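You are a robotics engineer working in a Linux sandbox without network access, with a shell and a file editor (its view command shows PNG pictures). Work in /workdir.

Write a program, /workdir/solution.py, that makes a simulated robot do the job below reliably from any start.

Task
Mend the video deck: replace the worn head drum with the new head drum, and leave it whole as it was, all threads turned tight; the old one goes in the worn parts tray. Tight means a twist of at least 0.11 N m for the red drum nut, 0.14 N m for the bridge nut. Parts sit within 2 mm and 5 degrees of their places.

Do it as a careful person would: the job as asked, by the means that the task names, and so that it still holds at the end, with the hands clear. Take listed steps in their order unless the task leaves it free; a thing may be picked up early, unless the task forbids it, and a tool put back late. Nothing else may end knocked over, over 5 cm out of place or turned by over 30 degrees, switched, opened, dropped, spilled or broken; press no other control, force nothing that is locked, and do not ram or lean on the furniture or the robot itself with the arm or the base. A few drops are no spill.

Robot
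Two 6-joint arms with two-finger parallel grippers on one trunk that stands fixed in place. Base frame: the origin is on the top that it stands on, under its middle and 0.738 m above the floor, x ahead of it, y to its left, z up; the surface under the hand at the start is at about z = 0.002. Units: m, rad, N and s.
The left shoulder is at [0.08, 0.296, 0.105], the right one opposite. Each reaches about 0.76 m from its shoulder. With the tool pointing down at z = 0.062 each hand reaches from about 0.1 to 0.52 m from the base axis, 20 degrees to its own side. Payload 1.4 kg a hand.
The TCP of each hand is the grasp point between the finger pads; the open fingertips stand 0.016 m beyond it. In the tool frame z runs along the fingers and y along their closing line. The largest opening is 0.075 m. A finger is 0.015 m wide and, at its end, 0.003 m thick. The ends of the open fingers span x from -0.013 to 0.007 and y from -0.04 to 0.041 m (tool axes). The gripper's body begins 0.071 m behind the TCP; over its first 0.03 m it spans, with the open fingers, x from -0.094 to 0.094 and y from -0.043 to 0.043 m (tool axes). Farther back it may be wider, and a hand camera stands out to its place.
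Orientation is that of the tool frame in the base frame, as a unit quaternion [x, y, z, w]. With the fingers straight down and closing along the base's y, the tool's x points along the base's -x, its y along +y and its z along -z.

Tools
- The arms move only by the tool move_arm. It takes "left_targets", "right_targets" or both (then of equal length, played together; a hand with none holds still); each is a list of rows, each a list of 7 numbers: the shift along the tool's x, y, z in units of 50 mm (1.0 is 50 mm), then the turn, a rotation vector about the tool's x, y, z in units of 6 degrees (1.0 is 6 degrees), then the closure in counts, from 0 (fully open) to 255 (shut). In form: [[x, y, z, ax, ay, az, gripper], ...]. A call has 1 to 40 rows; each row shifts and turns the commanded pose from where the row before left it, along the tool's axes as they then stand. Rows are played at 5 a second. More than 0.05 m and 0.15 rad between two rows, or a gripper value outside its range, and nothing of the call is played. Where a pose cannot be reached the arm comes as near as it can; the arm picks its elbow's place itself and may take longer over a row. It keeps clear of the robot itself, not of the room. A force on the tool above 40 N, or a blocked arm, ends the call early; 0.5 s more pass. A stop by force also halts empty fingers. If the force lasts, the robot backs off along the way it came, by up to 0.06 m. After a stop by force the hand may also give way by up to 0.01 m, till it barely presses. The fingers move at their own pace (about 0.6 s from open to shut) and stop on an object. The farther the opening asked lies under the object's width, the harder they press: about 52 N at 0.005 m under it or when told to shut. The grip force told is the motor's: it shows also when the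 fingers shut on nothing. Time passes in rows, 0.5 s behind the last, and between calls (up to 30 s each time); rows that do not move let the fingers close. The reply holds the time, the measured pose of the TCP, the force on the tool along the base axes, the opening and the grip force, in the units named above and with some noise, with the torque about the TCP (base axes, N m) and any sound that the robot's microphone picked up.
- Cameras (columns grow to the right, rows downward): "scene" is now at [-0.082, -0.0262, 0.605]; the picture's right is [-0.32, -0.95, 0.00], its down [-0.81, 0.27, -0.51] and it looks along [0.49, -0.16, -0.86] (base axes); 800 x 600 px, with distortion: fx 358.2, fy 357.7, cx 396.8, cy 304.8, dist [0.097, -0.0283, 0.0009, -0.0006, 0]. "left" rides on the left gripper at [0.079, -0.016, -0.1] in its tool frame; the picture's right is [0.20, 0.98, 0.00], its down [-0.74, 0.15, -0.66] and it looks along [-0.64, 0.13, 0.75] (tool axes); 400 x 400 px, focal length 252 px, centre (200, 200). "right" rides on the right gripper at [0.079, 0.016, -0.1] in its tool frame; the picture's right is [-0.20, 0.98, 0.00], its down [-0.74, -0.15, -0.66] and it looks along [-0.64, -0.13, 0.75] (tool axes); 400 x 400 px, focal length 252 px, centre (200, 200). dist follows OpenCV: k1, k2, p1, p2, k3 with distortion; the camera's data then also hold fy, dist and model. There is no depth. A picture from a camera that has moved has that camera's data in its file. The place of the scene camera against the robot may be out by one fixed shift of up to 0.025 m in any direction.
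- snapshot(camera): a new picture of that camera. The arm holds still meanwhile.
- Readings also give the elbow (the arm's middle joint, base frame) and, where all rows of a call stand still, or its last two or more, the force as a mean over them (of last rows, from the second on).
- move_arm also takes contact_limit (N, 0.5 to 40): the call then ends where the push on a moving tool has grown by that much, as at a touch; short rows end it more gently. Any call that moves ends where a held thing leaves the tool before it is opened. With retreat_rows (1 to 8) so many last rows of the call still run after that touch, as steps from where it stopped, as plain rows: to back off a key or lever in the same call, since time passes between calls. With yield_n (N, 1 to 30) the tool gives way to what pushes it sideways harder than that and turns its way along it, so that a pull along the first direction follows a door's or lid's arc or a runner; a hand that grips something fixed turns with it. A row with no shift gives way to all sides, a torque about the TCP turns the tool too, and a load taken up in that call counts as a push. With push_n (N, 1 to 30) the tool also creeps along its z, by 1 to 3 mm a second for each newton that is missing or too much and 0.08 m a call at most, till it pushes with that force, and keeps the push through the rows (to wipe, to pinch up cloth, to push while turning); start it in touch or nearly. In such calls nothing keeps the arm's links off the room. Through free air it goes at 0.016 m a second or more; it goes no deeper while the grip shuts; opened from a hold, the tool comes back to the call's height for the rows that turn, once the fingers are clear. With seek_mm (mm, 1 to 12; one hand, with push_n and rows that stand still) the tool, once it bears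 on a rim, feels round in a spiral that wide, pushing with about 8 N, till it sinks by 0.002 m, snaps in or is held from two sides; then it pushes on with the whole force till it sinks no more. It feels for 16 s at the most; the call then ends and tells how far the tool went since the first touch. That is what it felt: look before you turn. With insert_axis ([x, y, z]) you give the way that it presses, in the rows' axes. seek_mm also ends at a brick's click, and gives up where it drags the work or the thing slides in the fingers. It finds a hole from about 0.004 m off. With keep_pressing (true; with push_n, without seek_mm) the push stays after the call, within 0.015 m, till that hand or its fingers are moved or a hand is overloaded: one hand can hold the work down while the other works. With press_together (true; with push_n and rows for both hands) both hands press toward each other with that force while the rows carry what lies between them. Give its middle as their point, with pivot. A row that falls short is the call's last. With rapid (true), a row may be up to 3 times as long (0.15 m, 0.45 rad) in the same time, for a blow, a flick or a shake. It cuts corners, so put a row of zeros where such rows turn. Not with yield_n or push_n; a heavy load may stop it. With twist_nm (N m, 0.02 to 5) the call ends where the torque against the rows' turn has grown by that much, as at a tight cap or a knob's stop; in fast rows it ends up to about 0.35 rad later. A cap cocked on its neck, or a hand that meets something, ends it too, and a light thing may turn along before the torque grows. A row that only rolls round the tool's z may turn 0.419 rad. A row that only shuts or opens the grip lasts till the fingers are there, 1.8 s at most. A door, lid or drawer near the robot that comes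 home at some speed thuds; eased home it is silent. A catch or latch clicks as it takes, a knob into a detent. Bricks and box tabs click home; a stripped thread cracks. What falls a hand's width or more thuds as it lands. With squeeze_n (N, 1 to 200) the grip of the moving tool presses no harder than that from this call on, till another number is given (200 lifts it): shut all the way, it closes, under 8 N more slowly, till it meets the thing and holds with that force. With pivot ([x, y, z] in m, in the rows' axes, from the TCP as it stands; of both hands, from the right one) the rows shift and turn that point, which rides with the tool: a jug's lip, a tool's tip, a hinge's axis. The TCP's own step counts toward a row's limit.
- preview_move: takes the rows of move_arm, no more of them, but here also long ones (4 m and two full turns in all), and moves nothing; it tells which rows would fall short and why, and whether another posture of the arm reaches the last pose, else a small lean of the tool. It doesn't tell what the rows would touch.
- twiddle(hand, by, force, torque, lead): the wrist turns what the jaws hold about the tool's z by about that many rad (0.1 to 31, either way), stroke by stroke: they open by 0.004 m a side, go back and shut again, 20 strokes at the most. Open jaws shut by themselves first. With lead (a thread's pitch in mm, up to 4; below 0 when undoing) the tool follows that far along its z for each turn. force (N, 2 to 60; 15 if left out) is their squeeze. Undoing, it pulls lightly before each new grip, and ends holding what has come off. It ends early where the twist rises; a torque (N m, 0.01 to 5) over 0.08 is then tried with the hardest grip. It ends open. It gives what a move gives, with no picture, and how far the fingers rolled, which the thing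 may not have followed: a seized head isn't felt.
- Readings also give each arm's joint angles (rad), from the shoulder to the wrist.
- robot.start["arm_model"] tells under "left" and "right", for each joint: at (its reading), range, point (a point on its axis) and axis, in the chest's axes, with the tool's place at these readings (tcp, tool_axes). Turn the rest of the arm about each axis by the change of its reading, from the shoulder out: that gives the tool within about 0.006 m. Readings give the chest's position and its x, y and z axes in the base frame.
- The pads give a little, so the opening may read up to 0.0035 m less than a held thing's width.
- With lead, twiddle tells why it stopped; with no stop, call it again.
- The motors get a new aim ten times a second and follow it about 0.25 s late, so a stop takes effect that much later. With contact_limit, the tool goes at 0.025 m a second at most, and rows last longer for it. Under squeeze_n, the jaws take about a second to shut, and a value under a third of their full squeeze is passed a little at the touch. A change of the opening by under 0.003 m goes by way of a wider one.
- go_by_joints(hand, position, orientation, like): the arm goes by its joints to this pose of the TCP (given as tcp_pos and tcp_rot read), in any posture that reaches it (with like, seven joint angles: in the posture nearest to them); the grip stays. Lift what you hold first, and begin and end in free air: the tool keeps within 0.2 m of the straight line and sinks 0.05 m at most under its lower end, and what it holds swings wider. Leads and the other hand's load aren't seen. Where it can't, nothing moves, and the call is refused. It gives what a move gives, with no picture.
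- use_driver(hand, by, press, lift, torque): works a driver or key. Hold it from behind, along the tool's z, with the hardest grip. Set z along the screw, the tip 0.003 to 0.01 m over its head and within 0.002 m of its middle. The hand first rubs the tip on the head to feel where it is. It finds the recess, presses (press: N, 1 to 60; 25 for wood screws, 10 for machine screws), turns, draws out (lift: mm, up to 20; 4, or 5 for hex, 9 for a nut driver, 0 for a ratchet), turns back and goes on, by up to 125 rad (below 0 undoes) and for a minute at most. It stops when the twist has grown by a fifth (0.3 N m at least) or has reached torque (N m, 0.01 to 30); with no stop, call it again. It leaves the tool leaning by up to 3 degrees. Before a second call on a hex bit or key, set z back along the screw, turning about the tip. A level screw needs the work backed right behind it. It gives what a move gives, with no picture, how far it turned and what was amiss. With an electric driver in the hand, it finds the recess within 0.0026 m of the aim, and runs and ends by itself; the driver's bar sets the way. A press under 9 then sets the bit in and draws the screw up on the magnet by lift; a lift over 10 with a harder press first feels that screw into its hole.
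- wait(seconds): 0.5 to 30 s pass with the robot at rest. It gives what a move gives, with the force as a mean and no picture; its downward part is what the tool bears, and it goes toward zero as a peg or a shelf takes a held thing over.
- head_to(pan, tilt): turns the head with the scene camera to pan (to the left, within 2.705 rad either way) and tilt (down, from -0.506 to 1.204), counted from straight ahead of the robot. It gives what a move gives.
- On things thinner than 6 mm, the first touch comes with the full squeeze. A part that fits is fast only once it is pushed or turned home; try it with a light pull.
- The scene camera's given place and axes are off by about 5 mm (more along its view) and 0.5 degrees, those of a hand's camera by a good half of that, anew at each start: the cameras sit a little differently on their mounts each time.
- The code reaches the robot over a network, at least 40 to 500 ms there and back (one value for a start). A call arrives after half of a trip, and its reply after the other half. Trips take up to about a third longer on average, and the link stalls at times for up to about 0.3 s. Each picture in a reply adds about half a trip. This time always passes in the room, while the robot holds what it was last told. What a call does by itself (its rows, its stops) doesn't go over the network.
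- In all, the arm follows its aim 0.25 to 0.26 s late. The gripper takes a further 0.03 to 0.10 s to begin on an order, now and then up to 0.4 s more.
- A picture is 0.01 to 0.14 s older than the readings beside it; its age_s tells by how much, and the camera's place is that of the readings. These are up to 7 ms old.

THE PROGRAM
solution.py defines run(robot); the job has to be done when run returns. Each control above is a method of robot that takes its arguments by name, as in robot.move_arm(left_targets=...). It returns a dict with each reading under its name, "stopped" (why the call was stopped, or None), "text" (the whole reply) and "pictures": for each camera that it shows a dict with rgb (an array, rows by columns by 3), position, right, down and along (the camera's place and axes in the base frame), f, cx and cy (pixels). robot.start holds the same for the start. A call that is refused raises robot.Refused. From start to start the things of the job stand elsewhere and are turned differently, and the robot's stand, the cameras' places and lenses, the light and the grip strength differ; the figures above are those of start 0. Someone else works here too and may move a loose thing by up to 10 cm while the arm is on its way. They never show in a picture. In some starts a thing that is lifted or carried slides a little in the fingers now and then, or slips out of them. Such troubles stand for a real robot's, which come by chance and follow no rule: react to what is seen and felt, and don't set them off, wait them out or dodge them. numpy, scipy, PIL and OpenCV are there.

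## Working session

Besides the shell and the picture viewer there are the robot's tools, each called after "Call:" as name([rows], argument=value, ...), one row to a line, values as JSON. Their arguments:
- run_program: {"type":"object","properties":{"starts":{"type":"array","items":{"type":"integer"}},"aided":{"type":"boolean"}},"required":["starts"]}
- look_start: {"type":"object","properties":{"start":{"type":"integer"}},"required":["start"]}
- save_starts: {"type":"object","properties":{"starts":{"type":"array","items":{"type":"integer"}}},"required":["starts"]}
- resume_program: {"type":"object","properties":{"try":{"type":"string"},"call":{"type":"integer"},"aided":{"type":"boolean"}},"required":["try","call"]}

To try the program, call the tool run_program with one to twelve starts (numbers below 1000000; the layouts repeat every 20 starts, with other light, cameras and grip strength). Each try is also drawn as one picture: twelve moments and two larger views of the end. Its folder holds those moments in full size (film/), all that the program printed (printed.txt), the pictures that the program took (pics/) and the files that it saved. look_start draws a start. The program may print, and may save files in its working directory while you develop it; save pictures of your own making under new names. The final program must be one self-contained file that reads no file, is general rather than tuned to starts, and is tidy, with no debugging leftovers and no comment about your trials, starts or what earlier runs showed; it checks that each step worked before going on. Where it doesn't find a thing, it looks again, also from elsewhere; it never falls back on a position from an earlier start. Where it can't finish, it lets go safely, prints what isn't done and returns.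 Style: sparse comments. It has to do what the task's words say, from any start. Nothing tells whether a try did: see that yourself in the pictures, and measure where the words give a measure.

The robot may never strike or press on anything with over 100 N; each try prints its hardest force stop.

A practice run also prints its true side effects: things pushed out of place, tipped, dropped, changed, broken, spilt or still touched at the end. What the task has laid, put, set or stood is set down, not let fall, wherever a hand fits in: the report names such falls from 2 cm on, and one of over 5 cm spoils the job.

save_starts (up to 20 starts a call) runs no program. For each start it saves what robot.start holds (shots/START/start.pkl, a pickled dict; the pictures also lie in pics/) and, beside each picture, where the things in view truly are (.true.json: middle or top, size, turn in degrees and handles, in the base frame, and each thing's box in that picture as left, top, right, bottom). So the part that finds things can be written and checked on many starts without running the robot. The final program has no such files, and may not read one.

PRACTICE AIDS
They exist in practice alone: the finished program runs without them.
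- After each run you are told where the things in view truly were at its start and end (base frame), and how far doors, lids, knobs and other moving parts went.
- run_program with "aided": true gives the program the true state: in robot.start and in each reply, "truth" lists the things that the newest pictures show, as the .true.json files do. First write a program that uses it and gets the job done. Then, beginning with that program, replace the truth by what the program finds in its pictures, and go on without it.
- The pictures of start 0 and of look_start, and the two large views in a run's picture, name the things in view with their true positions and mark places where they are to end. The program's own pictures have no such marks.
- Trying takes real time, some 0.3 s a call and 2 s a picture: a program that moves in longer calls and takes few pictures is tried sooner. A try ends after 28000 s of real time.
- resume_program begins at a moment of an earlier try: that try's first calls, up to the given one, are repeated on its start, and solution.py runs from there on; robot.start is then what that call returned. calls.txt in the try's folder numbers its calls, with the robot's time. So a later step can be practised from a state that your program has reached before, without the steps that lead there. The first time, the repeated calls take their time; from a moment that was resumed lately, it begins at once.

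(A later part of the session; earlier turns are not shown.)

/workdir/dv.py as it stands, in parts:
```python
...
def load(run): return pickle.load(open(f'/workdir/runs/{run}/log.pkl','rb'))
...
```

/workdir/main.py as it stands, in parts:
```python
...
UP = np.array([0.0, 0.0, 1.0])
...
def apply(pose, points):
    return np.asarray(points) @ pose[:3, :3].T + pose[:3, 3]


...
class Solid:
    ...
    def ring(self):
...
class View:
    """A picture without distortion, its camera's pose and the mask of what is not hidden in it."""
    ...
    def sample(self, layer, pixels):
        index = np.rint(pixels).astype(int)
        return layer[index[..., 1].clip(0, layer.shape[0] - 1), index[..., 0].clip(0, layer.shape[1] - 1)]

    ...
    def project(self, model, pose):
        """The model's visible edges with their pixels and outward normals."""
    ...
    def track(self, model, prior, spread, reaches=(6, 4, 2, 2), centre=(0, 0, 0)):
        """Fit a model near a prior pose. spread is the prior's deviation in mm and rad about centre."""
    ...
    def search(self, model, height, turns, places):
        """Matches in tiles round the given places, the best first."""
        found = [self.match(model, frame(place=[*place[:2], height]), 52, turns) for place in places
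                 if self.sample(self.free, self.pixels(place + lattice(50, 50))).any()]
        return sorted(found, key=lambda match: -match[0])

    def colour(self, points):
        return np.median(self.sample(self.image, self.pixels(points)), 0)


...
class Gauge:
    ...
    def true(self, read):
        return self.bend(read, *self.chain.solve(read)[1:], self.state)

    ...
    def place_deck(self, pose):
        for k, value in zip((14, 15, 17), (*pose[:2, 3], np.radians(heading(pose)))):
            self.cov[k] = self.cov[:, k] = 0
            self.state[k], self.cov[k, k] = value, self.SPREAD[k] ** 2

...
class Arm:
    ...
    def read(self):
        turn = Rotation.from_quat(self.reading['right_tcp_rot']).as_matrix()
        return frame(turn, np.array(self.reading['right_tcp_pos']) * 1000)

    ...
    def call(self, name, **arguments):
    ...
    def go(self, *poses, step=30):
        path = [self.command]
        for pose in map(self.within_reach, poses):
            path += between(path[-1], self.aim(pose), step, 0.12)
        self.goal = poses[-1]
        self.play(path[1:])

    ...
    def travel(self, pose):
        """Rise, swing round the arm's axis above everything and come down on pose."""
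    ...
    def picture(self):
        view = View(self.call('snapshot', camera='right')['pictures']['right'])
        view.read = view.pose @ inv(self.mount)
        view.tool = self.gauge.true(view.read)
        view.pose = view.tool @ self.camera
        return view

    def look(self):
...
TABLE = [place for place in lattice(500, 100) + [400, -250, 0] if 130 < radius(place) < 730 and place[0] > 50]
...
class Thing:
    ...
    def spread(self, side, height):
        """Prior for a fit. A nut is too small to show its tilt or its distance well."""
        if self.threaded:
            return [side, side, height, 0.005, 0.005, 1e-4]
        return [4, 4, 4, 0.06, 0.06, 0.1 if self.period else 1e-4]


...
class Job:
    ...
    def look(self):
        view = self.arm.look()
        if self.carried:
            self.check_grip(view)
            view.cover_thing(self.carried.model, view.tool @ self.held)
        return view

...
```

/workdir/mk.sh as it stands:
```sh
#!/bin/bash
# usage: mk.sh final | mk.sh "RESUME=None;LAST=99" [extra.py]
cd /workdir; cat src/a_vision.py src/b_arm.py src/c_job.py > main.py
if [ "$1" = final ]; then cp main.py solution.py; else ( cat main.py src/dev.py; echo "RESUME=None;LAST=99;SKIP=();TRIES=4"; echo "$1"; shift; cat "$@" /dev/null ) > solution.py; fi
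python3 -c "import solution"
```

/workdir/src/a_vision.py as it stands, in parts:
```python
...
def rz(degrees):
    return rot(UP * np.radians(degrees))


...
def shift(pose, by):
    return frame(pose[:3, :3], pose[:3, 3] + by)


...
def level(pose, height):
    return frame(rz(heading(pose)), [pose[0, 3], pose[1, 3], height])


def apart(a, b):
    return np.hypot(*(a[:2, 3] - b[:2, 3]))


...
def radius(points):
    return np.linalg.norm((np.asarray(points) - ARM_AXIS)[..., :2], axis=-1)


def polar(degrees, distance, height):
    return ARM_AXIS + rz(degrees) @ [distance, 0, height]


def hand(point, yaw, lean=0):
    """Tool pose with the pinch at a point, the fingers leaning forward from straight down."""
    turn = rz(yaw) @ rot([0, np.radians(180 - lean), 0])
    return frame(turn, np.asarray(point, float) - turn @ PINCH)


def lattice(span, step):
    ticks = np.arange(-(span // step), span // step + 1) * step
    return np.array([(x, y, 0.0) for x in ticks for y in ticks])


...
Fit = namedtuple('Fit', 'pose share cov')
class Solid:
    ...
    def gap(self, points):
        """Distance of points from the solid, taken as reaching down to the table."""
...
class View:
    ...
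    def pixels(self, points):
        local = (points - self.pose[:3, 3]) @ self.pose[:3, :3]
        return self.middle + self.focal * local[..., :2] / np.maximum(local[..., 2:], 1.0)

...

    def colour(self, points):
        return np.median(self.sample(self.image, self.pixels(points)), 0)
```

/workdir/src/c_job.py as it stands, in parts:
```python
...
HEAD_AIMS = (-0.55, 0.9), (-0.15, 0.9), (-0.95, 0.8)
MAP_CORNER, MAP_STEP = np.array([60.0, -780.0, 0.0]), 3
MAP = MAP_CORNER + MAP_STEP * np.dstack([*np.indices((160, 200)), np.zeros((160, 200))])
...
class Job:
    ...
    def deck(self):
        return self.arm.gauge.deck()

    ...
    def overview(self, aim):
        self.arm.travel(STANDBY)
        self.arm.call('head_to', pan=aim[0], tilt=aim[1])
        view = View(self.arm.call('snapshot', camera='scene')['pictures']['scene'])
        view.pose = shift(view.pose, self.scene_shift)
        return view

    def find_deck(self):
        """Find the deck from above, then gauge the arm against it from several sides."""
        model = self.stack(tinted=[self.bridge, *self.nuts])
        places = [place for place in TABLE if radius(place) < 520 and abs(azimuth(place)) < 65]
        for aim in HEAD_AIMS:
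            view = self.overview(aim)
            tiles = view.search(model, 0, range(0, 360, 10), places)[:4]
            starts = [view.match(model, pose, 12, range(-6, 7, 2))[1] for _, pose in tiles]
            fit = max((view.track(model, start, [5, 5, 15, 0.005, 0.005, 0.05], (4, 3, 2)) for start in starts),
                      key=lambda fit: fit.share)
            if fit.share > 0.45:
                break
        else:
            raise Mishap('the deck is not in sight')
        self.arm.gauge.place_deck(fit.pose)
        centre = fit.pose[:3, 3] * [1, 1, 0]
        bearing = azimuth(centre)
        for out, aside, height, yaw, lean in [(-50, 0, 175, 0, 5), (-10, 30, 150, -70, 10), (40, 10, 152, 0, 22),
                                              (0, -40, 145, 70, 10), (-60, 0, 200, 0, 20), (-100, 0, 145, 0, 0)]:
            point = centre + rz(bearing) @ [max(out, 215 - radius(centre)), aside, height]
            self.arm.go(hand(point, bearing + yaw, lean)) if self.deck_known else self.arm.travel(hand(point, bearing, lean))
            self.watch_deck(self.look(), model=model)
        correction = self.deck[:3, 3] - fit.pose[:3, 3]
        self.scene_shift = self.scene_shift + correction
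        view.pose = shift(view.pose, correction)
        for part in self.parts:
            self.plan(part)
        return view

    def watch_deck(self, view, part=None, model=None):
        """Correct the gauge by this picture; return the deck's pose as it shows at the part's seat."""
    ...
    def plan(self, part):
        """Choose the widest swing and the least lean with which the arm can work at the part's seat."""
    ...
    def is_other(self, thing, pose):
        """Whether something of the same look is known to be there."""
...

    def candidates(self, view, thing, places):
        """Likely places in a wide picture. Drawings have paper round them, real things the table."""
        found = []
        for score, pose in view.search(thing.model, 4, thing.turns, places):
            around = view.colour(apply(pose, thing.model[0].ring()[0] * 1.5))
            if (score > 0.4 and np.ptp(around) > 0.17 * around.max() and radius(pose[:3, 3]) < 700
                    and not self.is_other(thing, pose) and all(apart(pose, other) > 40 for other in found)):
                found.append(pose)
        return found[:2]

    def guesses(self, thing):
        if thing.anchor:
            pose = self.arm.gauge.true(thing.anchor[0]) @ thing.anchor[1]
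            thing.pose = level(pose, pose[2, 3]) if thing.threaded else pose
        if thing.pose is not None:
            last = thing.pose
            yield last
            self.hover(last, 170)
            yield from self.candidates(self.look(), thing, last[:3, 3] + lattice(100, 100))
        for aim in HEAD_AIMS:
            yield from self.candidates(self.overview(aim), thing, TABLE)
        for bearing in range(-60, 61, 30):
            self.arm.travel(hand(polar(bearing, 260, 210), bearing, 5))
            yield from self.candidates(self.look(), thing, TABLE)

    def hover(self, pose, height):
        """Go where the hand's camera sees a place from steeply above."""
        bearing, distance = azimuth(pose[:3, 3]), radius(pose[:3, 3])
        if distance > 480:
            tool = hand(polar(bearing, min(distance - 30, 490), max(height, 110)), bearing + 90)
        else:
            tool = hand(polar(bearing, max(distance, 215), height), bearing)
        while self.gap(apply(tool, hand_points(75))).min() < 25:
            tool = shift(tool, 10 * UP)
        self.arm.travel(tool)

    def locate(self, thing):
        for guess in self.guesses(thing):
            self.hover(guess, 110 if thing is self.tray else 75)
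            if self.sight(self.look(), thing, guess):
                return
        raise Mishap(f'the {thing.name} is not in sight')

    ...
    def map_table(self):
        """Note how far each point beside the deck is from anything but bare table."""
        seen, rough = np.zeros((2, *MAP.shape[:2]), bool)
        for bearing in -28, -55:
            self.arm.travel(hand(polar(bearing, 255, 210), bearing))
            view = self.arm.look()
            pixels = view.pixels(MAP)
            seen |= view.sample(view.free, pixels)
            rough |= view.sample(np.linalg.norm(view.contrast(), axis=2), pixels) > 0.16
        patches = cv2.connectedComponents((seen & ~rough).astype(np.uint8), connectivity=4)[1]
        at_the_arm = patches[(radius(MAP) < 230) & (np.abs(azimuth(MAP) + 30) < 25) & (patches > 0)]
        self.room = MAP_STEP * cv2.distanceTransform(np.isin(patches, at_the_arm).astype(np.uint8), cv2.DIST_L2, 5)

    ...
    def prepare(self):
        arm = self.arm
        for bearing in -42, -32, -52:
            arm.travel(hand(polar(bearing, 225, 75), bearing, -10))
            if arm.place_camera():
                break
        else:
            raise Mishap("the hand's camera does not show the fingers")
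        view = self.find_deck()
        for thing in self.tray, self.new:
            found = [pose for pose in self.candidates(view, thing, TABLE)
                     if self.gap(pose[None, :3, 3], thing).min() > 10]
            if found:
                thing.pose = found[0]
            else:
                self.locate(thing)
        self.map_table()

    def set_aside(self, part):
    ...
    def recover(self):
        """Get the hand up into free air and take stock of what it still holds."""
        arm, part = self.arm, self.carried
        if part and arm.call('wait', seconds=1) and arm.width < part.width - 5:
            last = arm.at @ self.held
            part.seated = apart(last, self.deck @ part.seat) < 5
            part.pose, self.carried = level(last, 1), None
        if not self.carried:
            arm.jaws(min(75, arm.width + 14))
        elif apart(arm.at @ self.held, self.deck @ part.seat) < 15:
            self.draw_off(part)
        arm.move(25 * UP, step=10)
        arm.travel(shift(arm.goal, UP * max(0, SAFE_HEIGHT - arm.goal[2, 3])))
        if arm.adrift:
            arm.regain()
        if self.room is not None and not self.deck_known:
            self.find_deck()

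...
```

```bash
cd /workdir; cat dv.py | head -40; cat t5.py; python3 - <<'E'
import pickle,cv2,numpy as np
ims=[]
for s in range(4):
    L=pickle.load(open(f'runs/016_start{s}/log.pkl','rb'))
    ims.append(L[1]['pic']['rgb'])
cv2.imwrite('v/a.png',np.vstack([np.hstack(ims[:2]),np.hstack(ims[2:])])[...,::-1])
L=pickle.load(open(f'runs/016_start0/log.pkl','rb'))
ims=[L[k]['pic']['rgb'] for k in (9,14,16,18,20,22)]
cv2.imwrite('v/b.png',np.vstack([np.hstack(ims[:3]),np.hstack(ims[3:])])[...,::-1])
E
```

```text
from old_solution import *
def lv(e):
    v=View(e['pic']);v.tool=e['tool'];v.pose=v.tool@inv(e['X']);v.op=e['op'];fmask(v,e['X'],v.op);return v
def load(run): return pickle.load(open(f'/workdir/runs/{run}/log.pkl','rb'))
def grid(ims,n):
    ims=list(ims)+[0*ims[0]]*(-len(ims)%n);return np.vstack([np.hstack(ims[i:i+n]) for i in range(0,len(ims),n)])
from main import *
import pickle,json,glob,time
class R: pass
for f in sorted(glob.glob('runs/008_start*/pics/005_scene.png')):
    r=R();r.start=pickle.load(open('shots/0/start.pkl','rb'));j=Job(r)
    m=json.load(open(f[:-3]+'json'));m['rgb']=cv2.imread(f)[...,::-1];view=View(m);t=time.time()
    model = j.stack(tinted=[j.bridge, *j.nuts])
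    places = [place for place in TABLE if radius(place) < 520 and abs(azimuth(place)) < 65]
    tiles = view.search(model, 0, range(0, 360, 10), places)[:4]
    starts = [view.match(model, pose, 12, range(-6, 7, 2))[1] for _, pose in tiles]
    fits=[view.track(model, start, [5, 5, 15, 0.005, 0.005, 0.05], (4, 3, 2)) for start in starts]
    print(f,len(places),len(TABLE),round(time.time()-t,1));
    for (s,p),ft in zip(tiles,fits): print('  ',round(s,2),round(ft.share,2),ft.pose[:3,3].round(),round(heading(ft.pose)))
    j.arm.gauge.place_deck(max(fits,key=lambda f:f.share).pose)
    for th in j.tray,j.new:
        t=time.time();print('  ',th.name,[(round(float(s),2),p[:2,3].round().tolist()) for s,p in view.search(th.model,4,th.turns,TABLE)[:4]],[p[:2,3].round().tolist() for p in j.candidates(view,th,TABLE)],round(time.time()-t,1))
```

View /workdir/v/a.png

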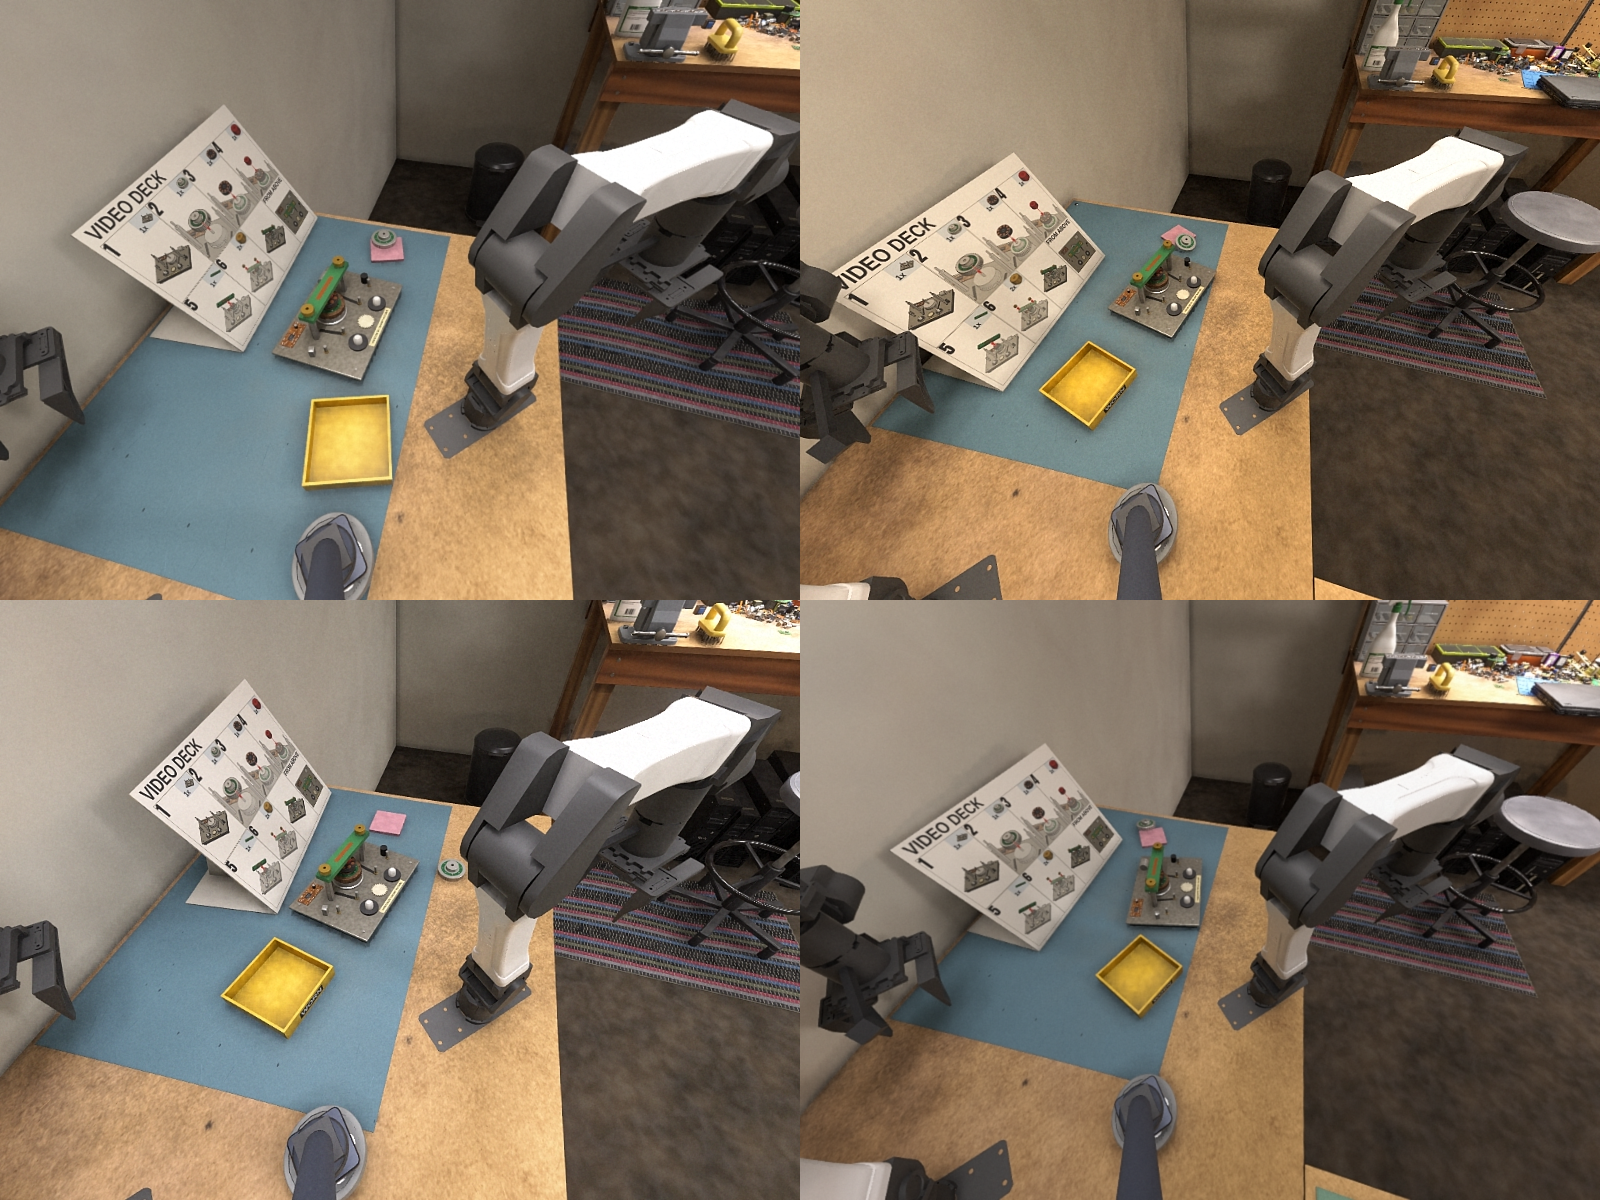

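View /workdir/v/b.png

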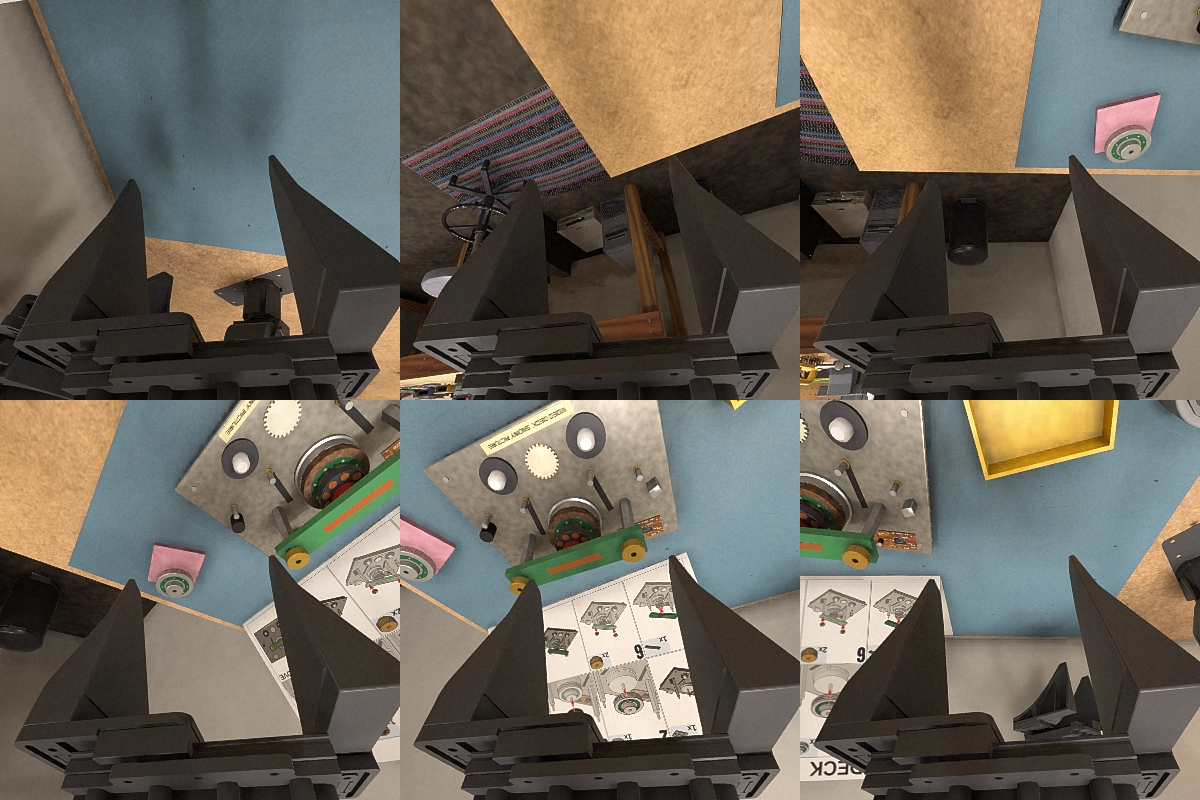

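```bash
cd /workdir; python3 - <<'E'
import json
t=json.load(open('shots/0/pics/000_scene.true.json'))
for x in (t if isinstance(t,list) else t['things'] if 'things' in t else t.items()): print(str(x)[:300])
E
cat runs/016_start0/printed.txt | tail -5; ls runs/016_start0
```

```text
{'name': 'video deck', 'centre': [0.354, -0.177, 0.056], 'size': [0.24, 0.18, 0.108], 'yaw': -50.0, 'tilt': 0, 'foot_top_z': [0.002, 0.111], 'box': [330, 203, 467, 321]}
{'name': 'new head drum', 'centre': [0.522, -0.371, 0.023], 'size': [0.062, 0.062, 0.022], 'yaw': -13.0, 'tilt': 0, 'foot_top_z': [0.012, 0.034], 'box': [443, 172, 469, 194]}
{'name': 'drum rotor', 'centre': [0.373, -0.161, 0.071], 'size': [0.042, 0.042, 0.01], 'yaw': -50.0, 'tilt': 0, 'foot_top_z': [0.066, 0.076], 'box': [386, 228, 401, 245]}
{'name': 'earth bridge', 'centre': [0.373, -0.161, 0.097], 'size': [0.154, 0.03, 0.012], 'yaw': -50.0, 'tilt': 0, 'foot_top_z': [0.091, 0.103], 'box': [360, 198, 417, 257]}
{'name': 'bridge nut', 'centre': [0.332, -0.112, 0.11], 'size': [0.022, 0.022, 0.014], 'yaw': -50.0, 'tilt': 0, 'foot_top_z': [0.103, 0.117], 'box': [364, 236, 377, 250]}
{'name': 'bridge nut', 'centre': [0.414, -0.21, 0.11], 'size': [0.022, 0.022, 0.014], 'yaw': -50.0, 'tilt': 0, 'foot_top_z': [0.103, 0.117], 'box': [401, 193, 414, 205]}
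{'name': 'worn head drum', 'centre': [0.373, -0.161, 0.055], 'size': [0.062, 0.062, 0.022], 'yaw': -50.0, 'tilt': 0, 'foot_top_z': [0.044, 0.066], 'box': [379, 232, 406, 257]}
{'name': 'worn parts tray', 'top': [0.128, -0.083, 0.006], 'size': [0.12, 0.12], 'yaw': -28.0}
{'name': 'drum pad', 'centre': [0.495, -0.363, 0.007], 'size': [0.078, 0.078, 0.01], 'yaw': -27.0, 'tilt': 0, 'foot_top_z': [0.002, 0.012], 'box': [439, 180, 476, 210]}
{'name': 'video deck leaflet', 'centre': [0.607, -0.055, 0.135], 'size': [0.42, 0.193, 0.265], 'yaw': -43.0, 'tilt': 0, 'foot_top_z': [0.002, 0.267], 'box': [167, 4, 392, 274]}
{'name': 'worn parts tray', 'centre': [0.128, -0.083, 0.017], 'size': [0.13, 0.13, 0.03], 'yaw': -28.0, 'tilt': 0, 'foot_top_z': [0.002, 0.032], 'box': [343, 328, 435, 420]}
GAVE UP in find the deck, the tray and the new head drum the new head drum is not in sight
mishaps: ['the new head drum is not in sight call 61', 'the new head drum is not in sight call 126', 'the new head drum is not in sight call 191', 'the new head drum is not in sight call 256']
calls.txt
film
film.png
log.pkl
out.txt
pics
printed.txt
solution.py
step0.pkl
```

```bash
cd /workdir; ls shots | tr '\n' ' '; python3 - <<'E'
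import json,numpy as np,cv2
crops=[]
for s in range(20):
    t=json.load(open(f'shots/{s}/pics/000_scene.true.json'))
    t=t if isinstance(t,list) else t['things']
    d={x['name']:x for x in t if 'centre' in x}
    l=d['video deck leaflet'];c=np.array(l['centre'])*1000;y=np.radians(l['yaw']);n=np.array([-np.sin(y),np.cos(y)]);a=np.array([np.cos(y),np.sin(y)])
    o=c[:2]-[60,-300]
    print(s,'leaflet n-dist',round(o@n-96),'az',round(np.degrees(y)+90),'along',round(o@a-210),round(o@a+210),'pad',d.get('drum pad',{}).get('centre'),'drum',d.get('new head drum',{}).get('centre'))
    im=cv2.imread(f'shots/{s}/pics/000_scene.png')
    if 'new head drum' in d:
        b=d['new head drum']['box'];cx,cy=(b[0]+b[2])//2,(b[1]+b[3])//2
        crops.append(cv2.resize(im[cy-30:cy+30,cx-30:cx+30],None,fx=4,fy=4,interpolation=cv2.INTER_NEAREST))
    else: crops.append(np.zeros((240,240,3),np.uint8))
cv2.imwrite('v/a.png',np.vstack([np.hstack(crops[i:i+5]) for i in range(0,20,5)]))
E
```

```text
0 1 10 11 12 13 14 15 16 17 18 19 2 3 4 5 6 7 8 9 0 leaflet n-dist 456 az 47 along 23 443 pad [0.495, -0.363, 0.007] drum [0.522, -0.371, 0.023]
1 leaflet n-dist 510 az 41 along -150 270 pad [0.588, -0.391, 0.007] drum [0.542, -0.39, 0.022]
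2 leaflet n-dist 403 az 50 along 131 551 pad [0.552, -0.413, 0.007] drum [0.337, -0.454, 0.011]Traceback (most recent call last):
  File "<stdin>", line 12, in <module>
KeyError: 'box'
```

```bash
cd /workdir; python3 - <<'E'
import json,numpy as np,cv2
crops=[]
for s in range(20):
    t=json.load(open(f'shots/{s}/pics/000_scene.true.json'))
    t=t if isinstance(t,list) else t['things']
    d={x['name']:x for x in t if 'centre' in x}
    l=d['video deck leaflet'];c=np.array(l['centre'])*1000;y=np.radians(l['yaw']);n=np.array([-np.sin(y),np.cos(y)]);a=np.array([np.cos(y),np.sin(y)])
    o=c[:2]-[60,-300]
    print(s,'leaflet n-dist',round(o@n-96),'az',round(np.degrees(y)+90),'along',round(o@a-210),round(o@a+210),'pad',d.get('drum pad',{}).get('centre'),'drum',d.get('new head drum',{}).get('centre'))
    im=cv2.imread(f'shots/{s}/pics/000_scene.png')
    if 'box' in d.get('new head drum',{}):
        b=d['new head drum']['box'];cx,cy=(b[0]+b[2])//2,(b[1]+b[3])//2
        crops.append(cv2.resize(im[cy-30:cy+30,cx-30:cx+30],None,fx=4,fy=4,interpolation=cv2.INTER_NEAREST))
    else: crops.append(np.zeros((240,240,3),np.uint8))
cv2.imwrite('v/a.png',np.vstack([np.hstack(crops[i:i+5]) for i in range(0,20,5)]))
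E
```

```text
0 leaflet n-dist 456 az 47 along 23 443 pad [0.495, -0.363, 0.007] drum [0.522, -0.371, 0.023]
1 leaflet n-dist 510 az 41 along -150 270 pad [0.588, -0.391, 0.007] drum [0.542, -0.39, 0.022]
2 leaflet n-dist 403 az 50 along 131 551 pad [0.552, -0.413, 0.007] drum [0.337, -0.454, 0.011]
3 leaflet n-dist 513 az 41 along -61 359 pad [0.641, -0.32, 0.007] drum [0.704, -0.327, 0.019]
4 leaflet n-dist 464 az 42 along 81 501 pad [0.552, -0.413, 0.007] drum [0.498, -0.531, 0.013]
5 leaflet n-dist 436 az 48 along -12 408 pad [0.552, -0.413, 0.007] drum [0.658, -0.338, 0.013]
6 leaflet n-dist 455 az 37 along -197 223 pad [0.57, -0.352, 0.007] drum [0.537, -0.407, 0.019]
7 leaflet n-dist 451 az 46 along 1 421 pad [0.552, -0.413, 0.007] drum [0.385, -0.516, 0.011]
8 leaflet n-dist 463 az 48 along -19 401 pad [0.562, -0.417, 0.007] drum None
9 leaflet n-dist 426 az 47 along 50 470 pad [0.565, -0.354, 0.007] drum [0.605, -0.332, 0.022]
10 leaflet n-dist 455 az 47 along 23 443 pad [0.516, -0.377, 0.007] drum [0.477, -0.433, 0.018]
11 leaflet n-dist 446 az 47 along 0 420 pad [0.546, -0.317, 0.007] drum [0.579, -0.315, 0.023]
12 leaflet n-dist 389 az 56 along -11 409 pad [0.529, -0.364, 0.007] drum [0.559, -0.393, 0.023]
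13 leaflet n-dist 385 az 52 along -10 410 pad [0.516, -0.378, 0.007] drum [0.485, -0.472, 0.013]
14 leaflet n-dist 443 az 46 along -39 381 pad [0.552, -0.413, 0.007] drum [0.403, -0.519, 0.011]
15 leaflet n-dist 413 az 49 along 77 497 pad [0.552, -0.413, 0.007] drum [0.643, -0.369, 0.013]
16 leaflet n-dist 431 az 42 along 39 459 pad [0.516, -0.378, 0.007] drum [0.361, -0.459, 0.012]
17 leaflet n-dist 455 az 48 along -74 346 pad [0.513, -0.425, 0.007] drum [0.521, -0.461, 0.023]
18 leaflet n-dist 474 az 40 along -139 281 pad [0.568, -0.286, 0.007] drum [0.55, -0.308, 0.023]
19 leaflet n-dist 449 az 51 along 48 468 pad [0.587, -0.378, 0.007] drum [0.505, -0.517, 0.013]
```

View /workdir/v/a.png

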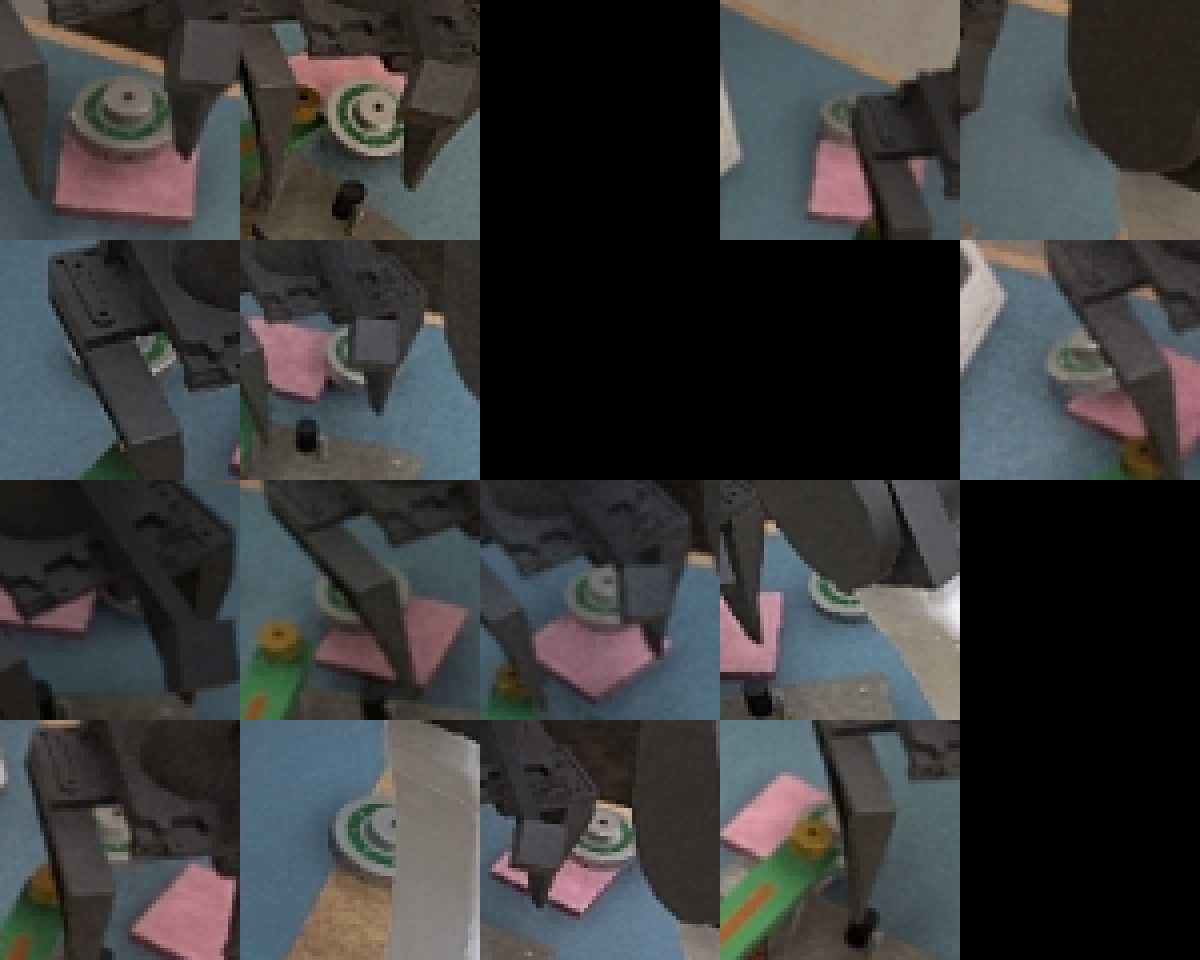

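```bash
cd /workdir; cat > tl.py <<'E'
from main import *
import pickle,json,glob,time
np.set_printoptions(precision=2,suppress=True,linewidth=200)
class R: pass
def job(start=0):
    r=R();r.start=pickle.load(open(f'shots/{start%20}/start.pkl','rb'));return Job(r)
def load(run): return pickle.load(open(f'/workdir/runs/{run}/log.pkl','rb'))
def truth(s):
    t=json.load(open(f'shots/{s%20}/pics/000_scene.true.json'));t=t if isinstance(t,list) else t['things']
    return {x['name']:(np.array(x['centre'])*1000,x) for x in t if 'centre' in x}
def lv(j,e):
    if e['cam']=='scene': return View(e['pic'])
    a=j.arm;a.gauge.state=e['state'].copy();a.mount=e['mount'];a.camera=e['camera'];a.reading=dict(a.reading,right_opening=e['width']/1000)
    a.call=lambda *x,**k:{'pictures':{'right':e['pic']}}
    return a.look()
def grid(ims,n):
    ims=list(ims)+[0*ims[0]]*(-len(ims)%n);return np.vstack([np.hstack(ims[i:i+n]) for i in range(0,len(ims),n)])
def draw(view,items,k=2):
    im=cv2.resize(np.ascontiguousarray(view.image[...,::-1]).astype(np.uint8),None,fx=k,fy=k,interpolation=cv2.INTER_CUBIC)
    for model,pose in items:
        e,px,n=view.project(model,pose)
        for p,f in zip(px,view.sample(view.free,px)):
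            if np.abs(p).max()<5000: cv2.circle(im,tuple(np.rint((p+.5)*k-.5).astype(int).tolist()),1,(255,0,255) if f else (255,255,0),-1)
    return im
E
cat > t6.py <<'E'
from tl import *
import sys
s=int(sys.argv[1]);j=job(s);L=load(f'016_start{s}');T=truth(s)['new head drum'][0];th=j.new
for k in (1,10,12,14,16,18,20,22):
    v=lv(j,L[k]);t=time.time();out=[]
    for sc,p in v.search(th.model,4,th.turns,TABLE)[:5]:
        f=v.track(th.model,p,th.spread(5,6),(4,3,2))
        c=v.colour(apply(f.pose,th.model[2].ring()[0]*.85+UP*12.6));ar=v.colour(apply(p,th.model[0].ring()[0]*1.5))
        out.append(f"{'*' if np.hypot(*(p[:2,3]-T[:2]))<35 else ' '}{sc:.2f}/{f.share:.2f}/g{min(c[1]-c[0],c[1]-c[2])/c[1]:.2f}/s{np.ptp(ar)/ar.max():.2f}")
    print(s,k,L[k]['cam'],' '.join(out),round(time.time()-t,1))
E
export OMP_NUM_THREADS=1; for s in 0 1 2 3; do python3 t6.py $s > v/o$s.txt & done; wait; cat v/o[0-3].txt
```

```text
0 1 scene *0.60/0.82/g0.22/s0.11  0.55/0.24/g0.28/s0.17  0.51/0.49/g0.15/s0.30  0.37/0.25/g-0.22/s0.13  0.34/0.15/g-0.23/s0.15 1.1
0 10 scene *0.64/0.84/g0.25/s0.13  0.53/0.50/g0.09/s0.24  0.51/0.27/g0.32/s0.13  0.36/0.17/g-0.22/s0.14  0.36/0.18/g0.36/s0.25 1.1
0 12 scene *0.78/0.83/g0.23/s0.15  0.54/0.49/g0.20/s0.31  0.52/0.27/g0.34/s0.19  0.36/0.19/g-0.25/s0.13  0.34/0.15/g0.37/s0.27 0.5
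0 14 right  0.41/0.34/g-0.05/s0.31  0.37/0.31/g-0.07/s0.16  0.36/0.39/g-0.05/s0.18  0.35/0.34/g-0.07/s0.36  0.33/0.38/g-0.05/s0.18 0.3
0 16 right *0.94/0.94/g0.34/s0.17  0.35/0.40/g-0.14/s0.26  0.29/0.31/g-0.15/s0.19  0.28/0.33/g-0.24/s0.22  0.27/0.33/g-0.11/s0.26 0.3
0 18 right *0.92/0.89/g0.38/s0.04  0.42/0.34/g-0.04/s0.23  0.36/0.16/g0.23/s0.31  0.34/0.20/g0.16/s0.35  0.34/0.17/g0.22/s0.37 0.3
0 20 right *0.69/0.94/g0.18/s0.08  0.48/0.31/g0.35/s0.14  0.46/0.38/g-0.10/s0.30  0.32/0.13/g0.39/s0.38  0.31/0.20/g-0.21/s0.23 0.5
0 22 right  0.46/0.50/g0.18/s0.22  0.46/0.35/g0.38/s0.35  0.35/0.20/g-0.26/s0.11  0.30/0.23/g-0.25/s0.14  0.25/0.17/g-0.06/s0.12 0.2
1 1 scene  0.53/0.34/g0.20/s0.25  0.53/0.35/g0.19/s0.23  0.48/0.45/g0.12/s0.34  0.42/0.27/g-0.29/s0.17 *0.39/0.83/g0.21/s0.15 1.0
1 10 scene *0.56/0.83/g0.20/s0.14 *0.56/0.84/g0.20/s0.11  0.51/0.31/g0.38/s0.24  0.50/0.51/g0.16/s0.36 *0.43/0.78/g0.20/s0.12 0.9
1 12 scene *0.60/0.86/g0.22/s0.13  0.53/0.29/g0.19/s0.32  0.52/0.51/g-0.02/s0.33  0.47/0.45/g0.34/s0.32  0.43/0.32/g-0.50/s0.25 0.7
1 14 right  0.40/0.42/g-0.03/s0.21  0.39/0.44/g-0.10/s0.15  0.36/0.41/g-0.14/s0.38  0.35/0.41/g-0.09/s0.27  0.33/0.38/g-0.10/s0.16 0.3
1 16 right *0.84/0.71/g0.36/s0.14 *0.71/0.70/g0.35/s0.15 *0.39/0.42/g-0.05/s0.16 *0.37/0.39/g-0.09/s0.15  0.36/0.36/g-0.19/s0.19 0.5
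1 18 right *0.81/0.72/g0.37/s0.16  0.47/0.39/g0.10/s0.26  0.42/0.30/g0.36/s0.21  0.41/0.48/g-0.05/s0.26 *0.40/0.34/g-0.15/s0.10 0.4
1 20 right  0.56/0.45/g0.15/s0.35  0.49/0.44/g0.17/s0.29  0.48/0.51/g0.20/s0.28  0.48/0.28/g0.35/s0.30  0.47/0.38/g0.37/s0.33 0.3
1 22 right  0.36/0.25/g-0.45/s0.39  0.34/0.24/g-0.32/s0.12  0.32/0.21/g-0.35/s0.19  0.31/0.27/g-0.12/s0.26  0.26/0.29/g-0.18/s0.17 0.2
2 1 scene *0.83/0.86/g0.28/s0.35 *0.77/0.86/g0.28/s0.34  0.59/0.50/g0.23/s0.37  0.52/0.34/g0.21/s0.19  0.42/0.23/g-0.27/s0.17 0.4
2 10 scene *0.90/0.89/g0.26/s0.37 *0.84/0.90/g0.26/s0.38  0.53/0.55/g0.20/s0.30  0.53/0.30/g0.34/s0.18  0.47/0.21/g0.31/s0.19 0.3
2 12 scene  0.64/0.49/g0.19/s0.28  0.48/0.30/g0.27/s0.16  0.45/0.44/g0.32/s0.12  0.40/0.28/g-0.37/s0.23  0.38/0.25/g-0.29/s0.16 0.3
2 14 right *0.92/0.95/g0.34/s0.39  0.42/0.34/g-0.04/s0.16  0.38/0.31/g-0.22/s0.15  0.36/0.44/g-0.09/s0.13  0.31/0.40/g-0.07/s0.18 0.2
2 16 right *1.00/0.96/g0.34/s0.38  0.34/0.36/g-0.19/s0.07  0.31/0.29/g-0.07/s0.27  0.29/0.43/g-0.08/s0.18  0.24/0.34/g0.41/s0.12 0.2
2 18 right *0.94/0.95/g0.27/s0.40  0.48/0.25/g0.38/s0.15  0.47/0.47/g0.29/s0.14  0.40/0.29/g0.40/s0.18  0.39/0.24/g0.33/s0.18 0.2
2 20 right  0.56/0.41/g0.20/s0.29  0.51/0.39/g0.41/s0.24  0.45/0.22/g0.36/s0.24  0.39/0.17/g-0.37/s0.37  0.36/0.24/g-0.27/s0.18 0.2
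2 22 right  0.38/0.24/g-0.44/s0.29  0.32/0.21/g-0.28/s0.30  0.24/0.17/g-0.25/s0.16  0.24/0.14/g-0.27/s0.14  0.21/0.10/g-0.27/s0.37 0.2
3 1 scene  0.51/0.24/g0.29/s0.20  0.46/0.26/g0.35/s0.22  0.42/0.27/g0.32/s0.20  0.40/0.20/g-0.25/s0.16  0.40/0.27/g-0.27/s0.16 0.9
3 10 scene  0.50/0.30/g0.32/s0.24  0.48/0.30/g0.27/s0.23  0.45/0.29/g0.30/s0.22  0.44/0.27/g0.33/s0.22  0.41/0.49/g0.15/s0.20 0.9
3 12 scene  0.50/0.45/g0.30/s0.20  0.46/0.30/g0.27/s0.14  0.45/0.31/g0.23/s0.24  0.43/0.31/g-0.30/s0.11  0.38/0.21/g-0.25/s0.16 0.5
3 14 right  0.42/0.38/g-0.06/s0.16  0.33/0.28/g-0.19/s0.19  0.32/0.39/g-0.18/s0.12  0.31/0.34/g-0.06/s0.06  0.30/0.37/g-0.07/s0.23 0.4
3 16 right  0.33/0.36/g-0.11/s0.22  0.33/0.36/g-0.11/s0.16  0.30/0.25/g-0.10/s0.22  0.30/0.28/g-0.06/s0.27 *0.29/0.65/g0.03/s0.06 0.3
3 18 right  0.61/0.30/g0.06/s0.21  0.56/0.33/g0.14/s0.17  0.50/0.31/g0.42/s0.26  0.40/0.33/g0.36/s0.16  0.32/0.23/g0.38/s0.39 0.3
3 20 right  0.54/0.31/g0.24/s0.35  0.44/0.29/g0.40/s0.28  0.43/0.35/g0.38/s0.16  0.42/0.36/g0.40/s0.28  0.39/0.17/g-0.26/s0.24 0.3
3 22 right  0.41/0.21/g-0.31/s0.14  0.40/0.25/g-0.37/s0.32  0.29/0.17/g-0.37/s0.44  0.22/0.20/g-0.03/s0.11  0.21/0.09/g0.02/s0.21 0.3
```

```bash
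cd /workdir; python3 - <<'E'
import re
p='src/c_job.py';s=open(p).read()
a=s.index("    def candidates(");b=s.index("    def hover(")
s=s[:a]+'''    def candidates(self, view, thing, places):
        """Likely places in a wide picture. Drawings have paper round them, real things the table."""
        found = []
        for _, start in view.search(thing.model, 4, thing.turns, places)[:8]:
            fit = view.track(thing.model, start, thing.spread(5, 6), (4, 3, 2))
            if (fit.share > 0.58 and radius(fit.pose[:3, 3]) < 720 and not self.is_other(thing, fit.pose)
                    and view.saturation(apply(start, thing.model[0].ring()[0] * 1.5)) > 0.17
                    and all(apart(start, other.pose) > 40 for other in found)):
                found.append(Fit(start, fit.share, None))
        return [fit.pose for fit in sorted(found, key=lambda fit: -fit.share)[:2]]

    def guesses(self, thing):
        if thing.anchor:
            pose = self.arm.gauge.true(thing.anchor[0]) @ thing.anchor[1]
            thing.pose = level(pose, pose[2, 3]) if thing.threaded else pose
        if thing.pose is not None:
            last = thing.pose
            yield last
            self.hover(last, 170)
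            yield from self.candidates(self.look(), thing, last[:3, 3] + lattice(100, 100))
        yield from self.candidates(self.overview(HEAD_AIMS[0]), thing, TABLE)
        for lookout in LOOKOUTS:
            self.arm.travel(lookout)
            yield from self.candidates(self.look(), thing, TABLE)
        for aim in HEAD_AIMS[1:]:
            yield from self.candidates(self.overview(aim), thing, TABLE)

'''+s[b:]
s=s.replace('''MAP_CORNER, MAP_STEP =''','''LOOKOUTS = [hand(polar(bearing, distance, 210), bearing) for bearing, distance in
            ((-8, 420), (-30, 420), (-28, 255), (-55, 255), (0, 255), (28, 255), (55, 255))]
MAP_CORNER, MAP_STEP =''')
s=s.replace('''        for bearing in -28, -55:
            self.arm.travel(hand(polar(bearing, 255, 210), bearing))
''','''        for lookout in LOOKOUTS[2:4]:
            self.arm.travel(lookout)
''')
s=s.replace('''        view = self.find_deck()
        for thing in self.tray, self.new:
            found = [pose for pose in self.candidates(view, thing, TABLE)
                     if self.gap(pose[None, :3, 3], thing).min() > 10]
            if found:
                thing.pose = found[0]
            else:
                self.locate(thing)
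        self.map_table()
''','''        self.find_deck()
        self.map_table()
        self.locate(self.new)
        self.locate(self.tray)
''')
s=s.replace('''            point = centre + rz(bearing) @ [max(out, 215 - radius(centre)), aside, height]
            self.arm.go(hand(point, bearing + yaw, lean)) if self.deck_known else self.arm.travel(hand(point, bearing, lean))
            self.watch_deck(self.look(), model=model)
        correction = self.deck[:3, 3] - fit.pose[:3, 3]
        self.scene_shift = self.scene_shift + correction
        view.pose = shift(view.pose, correction)
        for part in self.parts:
            self.plan(part)
        return view
''','''            point = centre + rz(bearing) @ [max(out, 215 - radius(centre)), aside, height]
            approach = self.arm.go if self.deck_known else self.arm.travel
            approach(hand(point, bearing + yaw, lean))
            self.watch_deck(self.look(), model=model)
        self.scene_shift = self.scene_shift + self.deck[:3, 3] - fit.pose[:3, 3]
        for part in self.parts:
            self.plan(part)
''')
s=s.replace('''        self.arm.gauge.place_deck(fit.pose)
        centre = fit''','''        self.arm.gauge.place_deck(fit.pose)
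        self.deck_known = False
        centre = fit''')
s=s.replace('''        if part and arm.call('wait', seconds=1) and arm.width < part.width - 5:
''','''        arm.call('wait', seconds=1)
        if part and arm.width < part.width - 5:
''')
open(p,'w').write(s)
p='src/a_vision.py';s=open(p).read()
s=s.replace('''    def colour(self, points):
        return np.median(self.sample(self.image, self.pixels(points)), 0)
''','''    def saturation(self, points):
        colours = self.sample(self.image, self.pixels(points))
        return np.median(np.ptp(colours, axis=1) / (colours.max(1) + 1))
''')
open(p,'w').write(s)
E
./mk.sh "TRIES=3"
cat > t7.py <<'E'
from tl import *
ims=[]
for s in range(4):
    j=job(s);L=load(f'016_start{s}');T=truth(s)
    vs=iter([lv(j,L[16]),lv(j,L[14])]);j.arm.look=lambda:next(vs);j.arm.travel=lambda p:None
    j.map_table()
    im=cv2.applyColorMap(np.clip(j.room*4,0,255).astype(np.uint8),cv2.COLORMAP_VIRIDIS)
    top=lv(job(s),L[16]);top=top.sample(top.image,top.pixels(MAP))[...,::-1].astype(np.uint8)
    top2=lv(job(s),L[14]);top2=top2.sample(top2.image,top2.pixels(MAP))[...,::-1].astype(np.uint8)
    ims+= [cv2.resize(x[::-1,::-1],None,fx=2,fy=2) for x in (top,top2,im)]
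    for k in (1,16,18):
        j=job(s);v=lv(j,L[k]);j.arm.gauge.state=L[16]['state'];print(s,k,[p[:3,3] for p in j.candidates(v,j.new,TABLE)],T['new head drum'][0])
cv2.imwrite('v/a.png',grid(ims,3))
E
OMP_NUM_THREADS=1 python3 t7.py
```

```text
0 1 [array([ 530.02, -385.02,    4.  ])] [ 522. -371.   23.]
0 16 [array([ 526.55, -376.55,    4.  ])] [ 522. -371.   23.]
0 18 [array([ 529.57, -376.28,    4.  ])] [ 522. -371.   23.]
1 1 [] [ 542. -390.   22.]
1 16 [array([ 529.86, -396.45,    4.  ])] [ 542. -390.   22.]
1 18 [array([ 532.81, -395.94,    4.  ])] [ 542. -390.   22.]
2 1 [array([ 351.58, -459.68,    4.  ])] [ 337. -454.   11.]
2 16 [array([ 320.76, -465.57,    4.  ])] [ 337. -454.   11.]
2 18 [array([ 319.7 , -461.26,    4.  ])] [ 337. -454.   11.]
3 1 [] [ 704. -327.   19.]
3 16 [array([ 704.58, -331.69,    4.  ])] [ 704. -327.   19.]
3 18 [] [ 704. -327.   19.]
```

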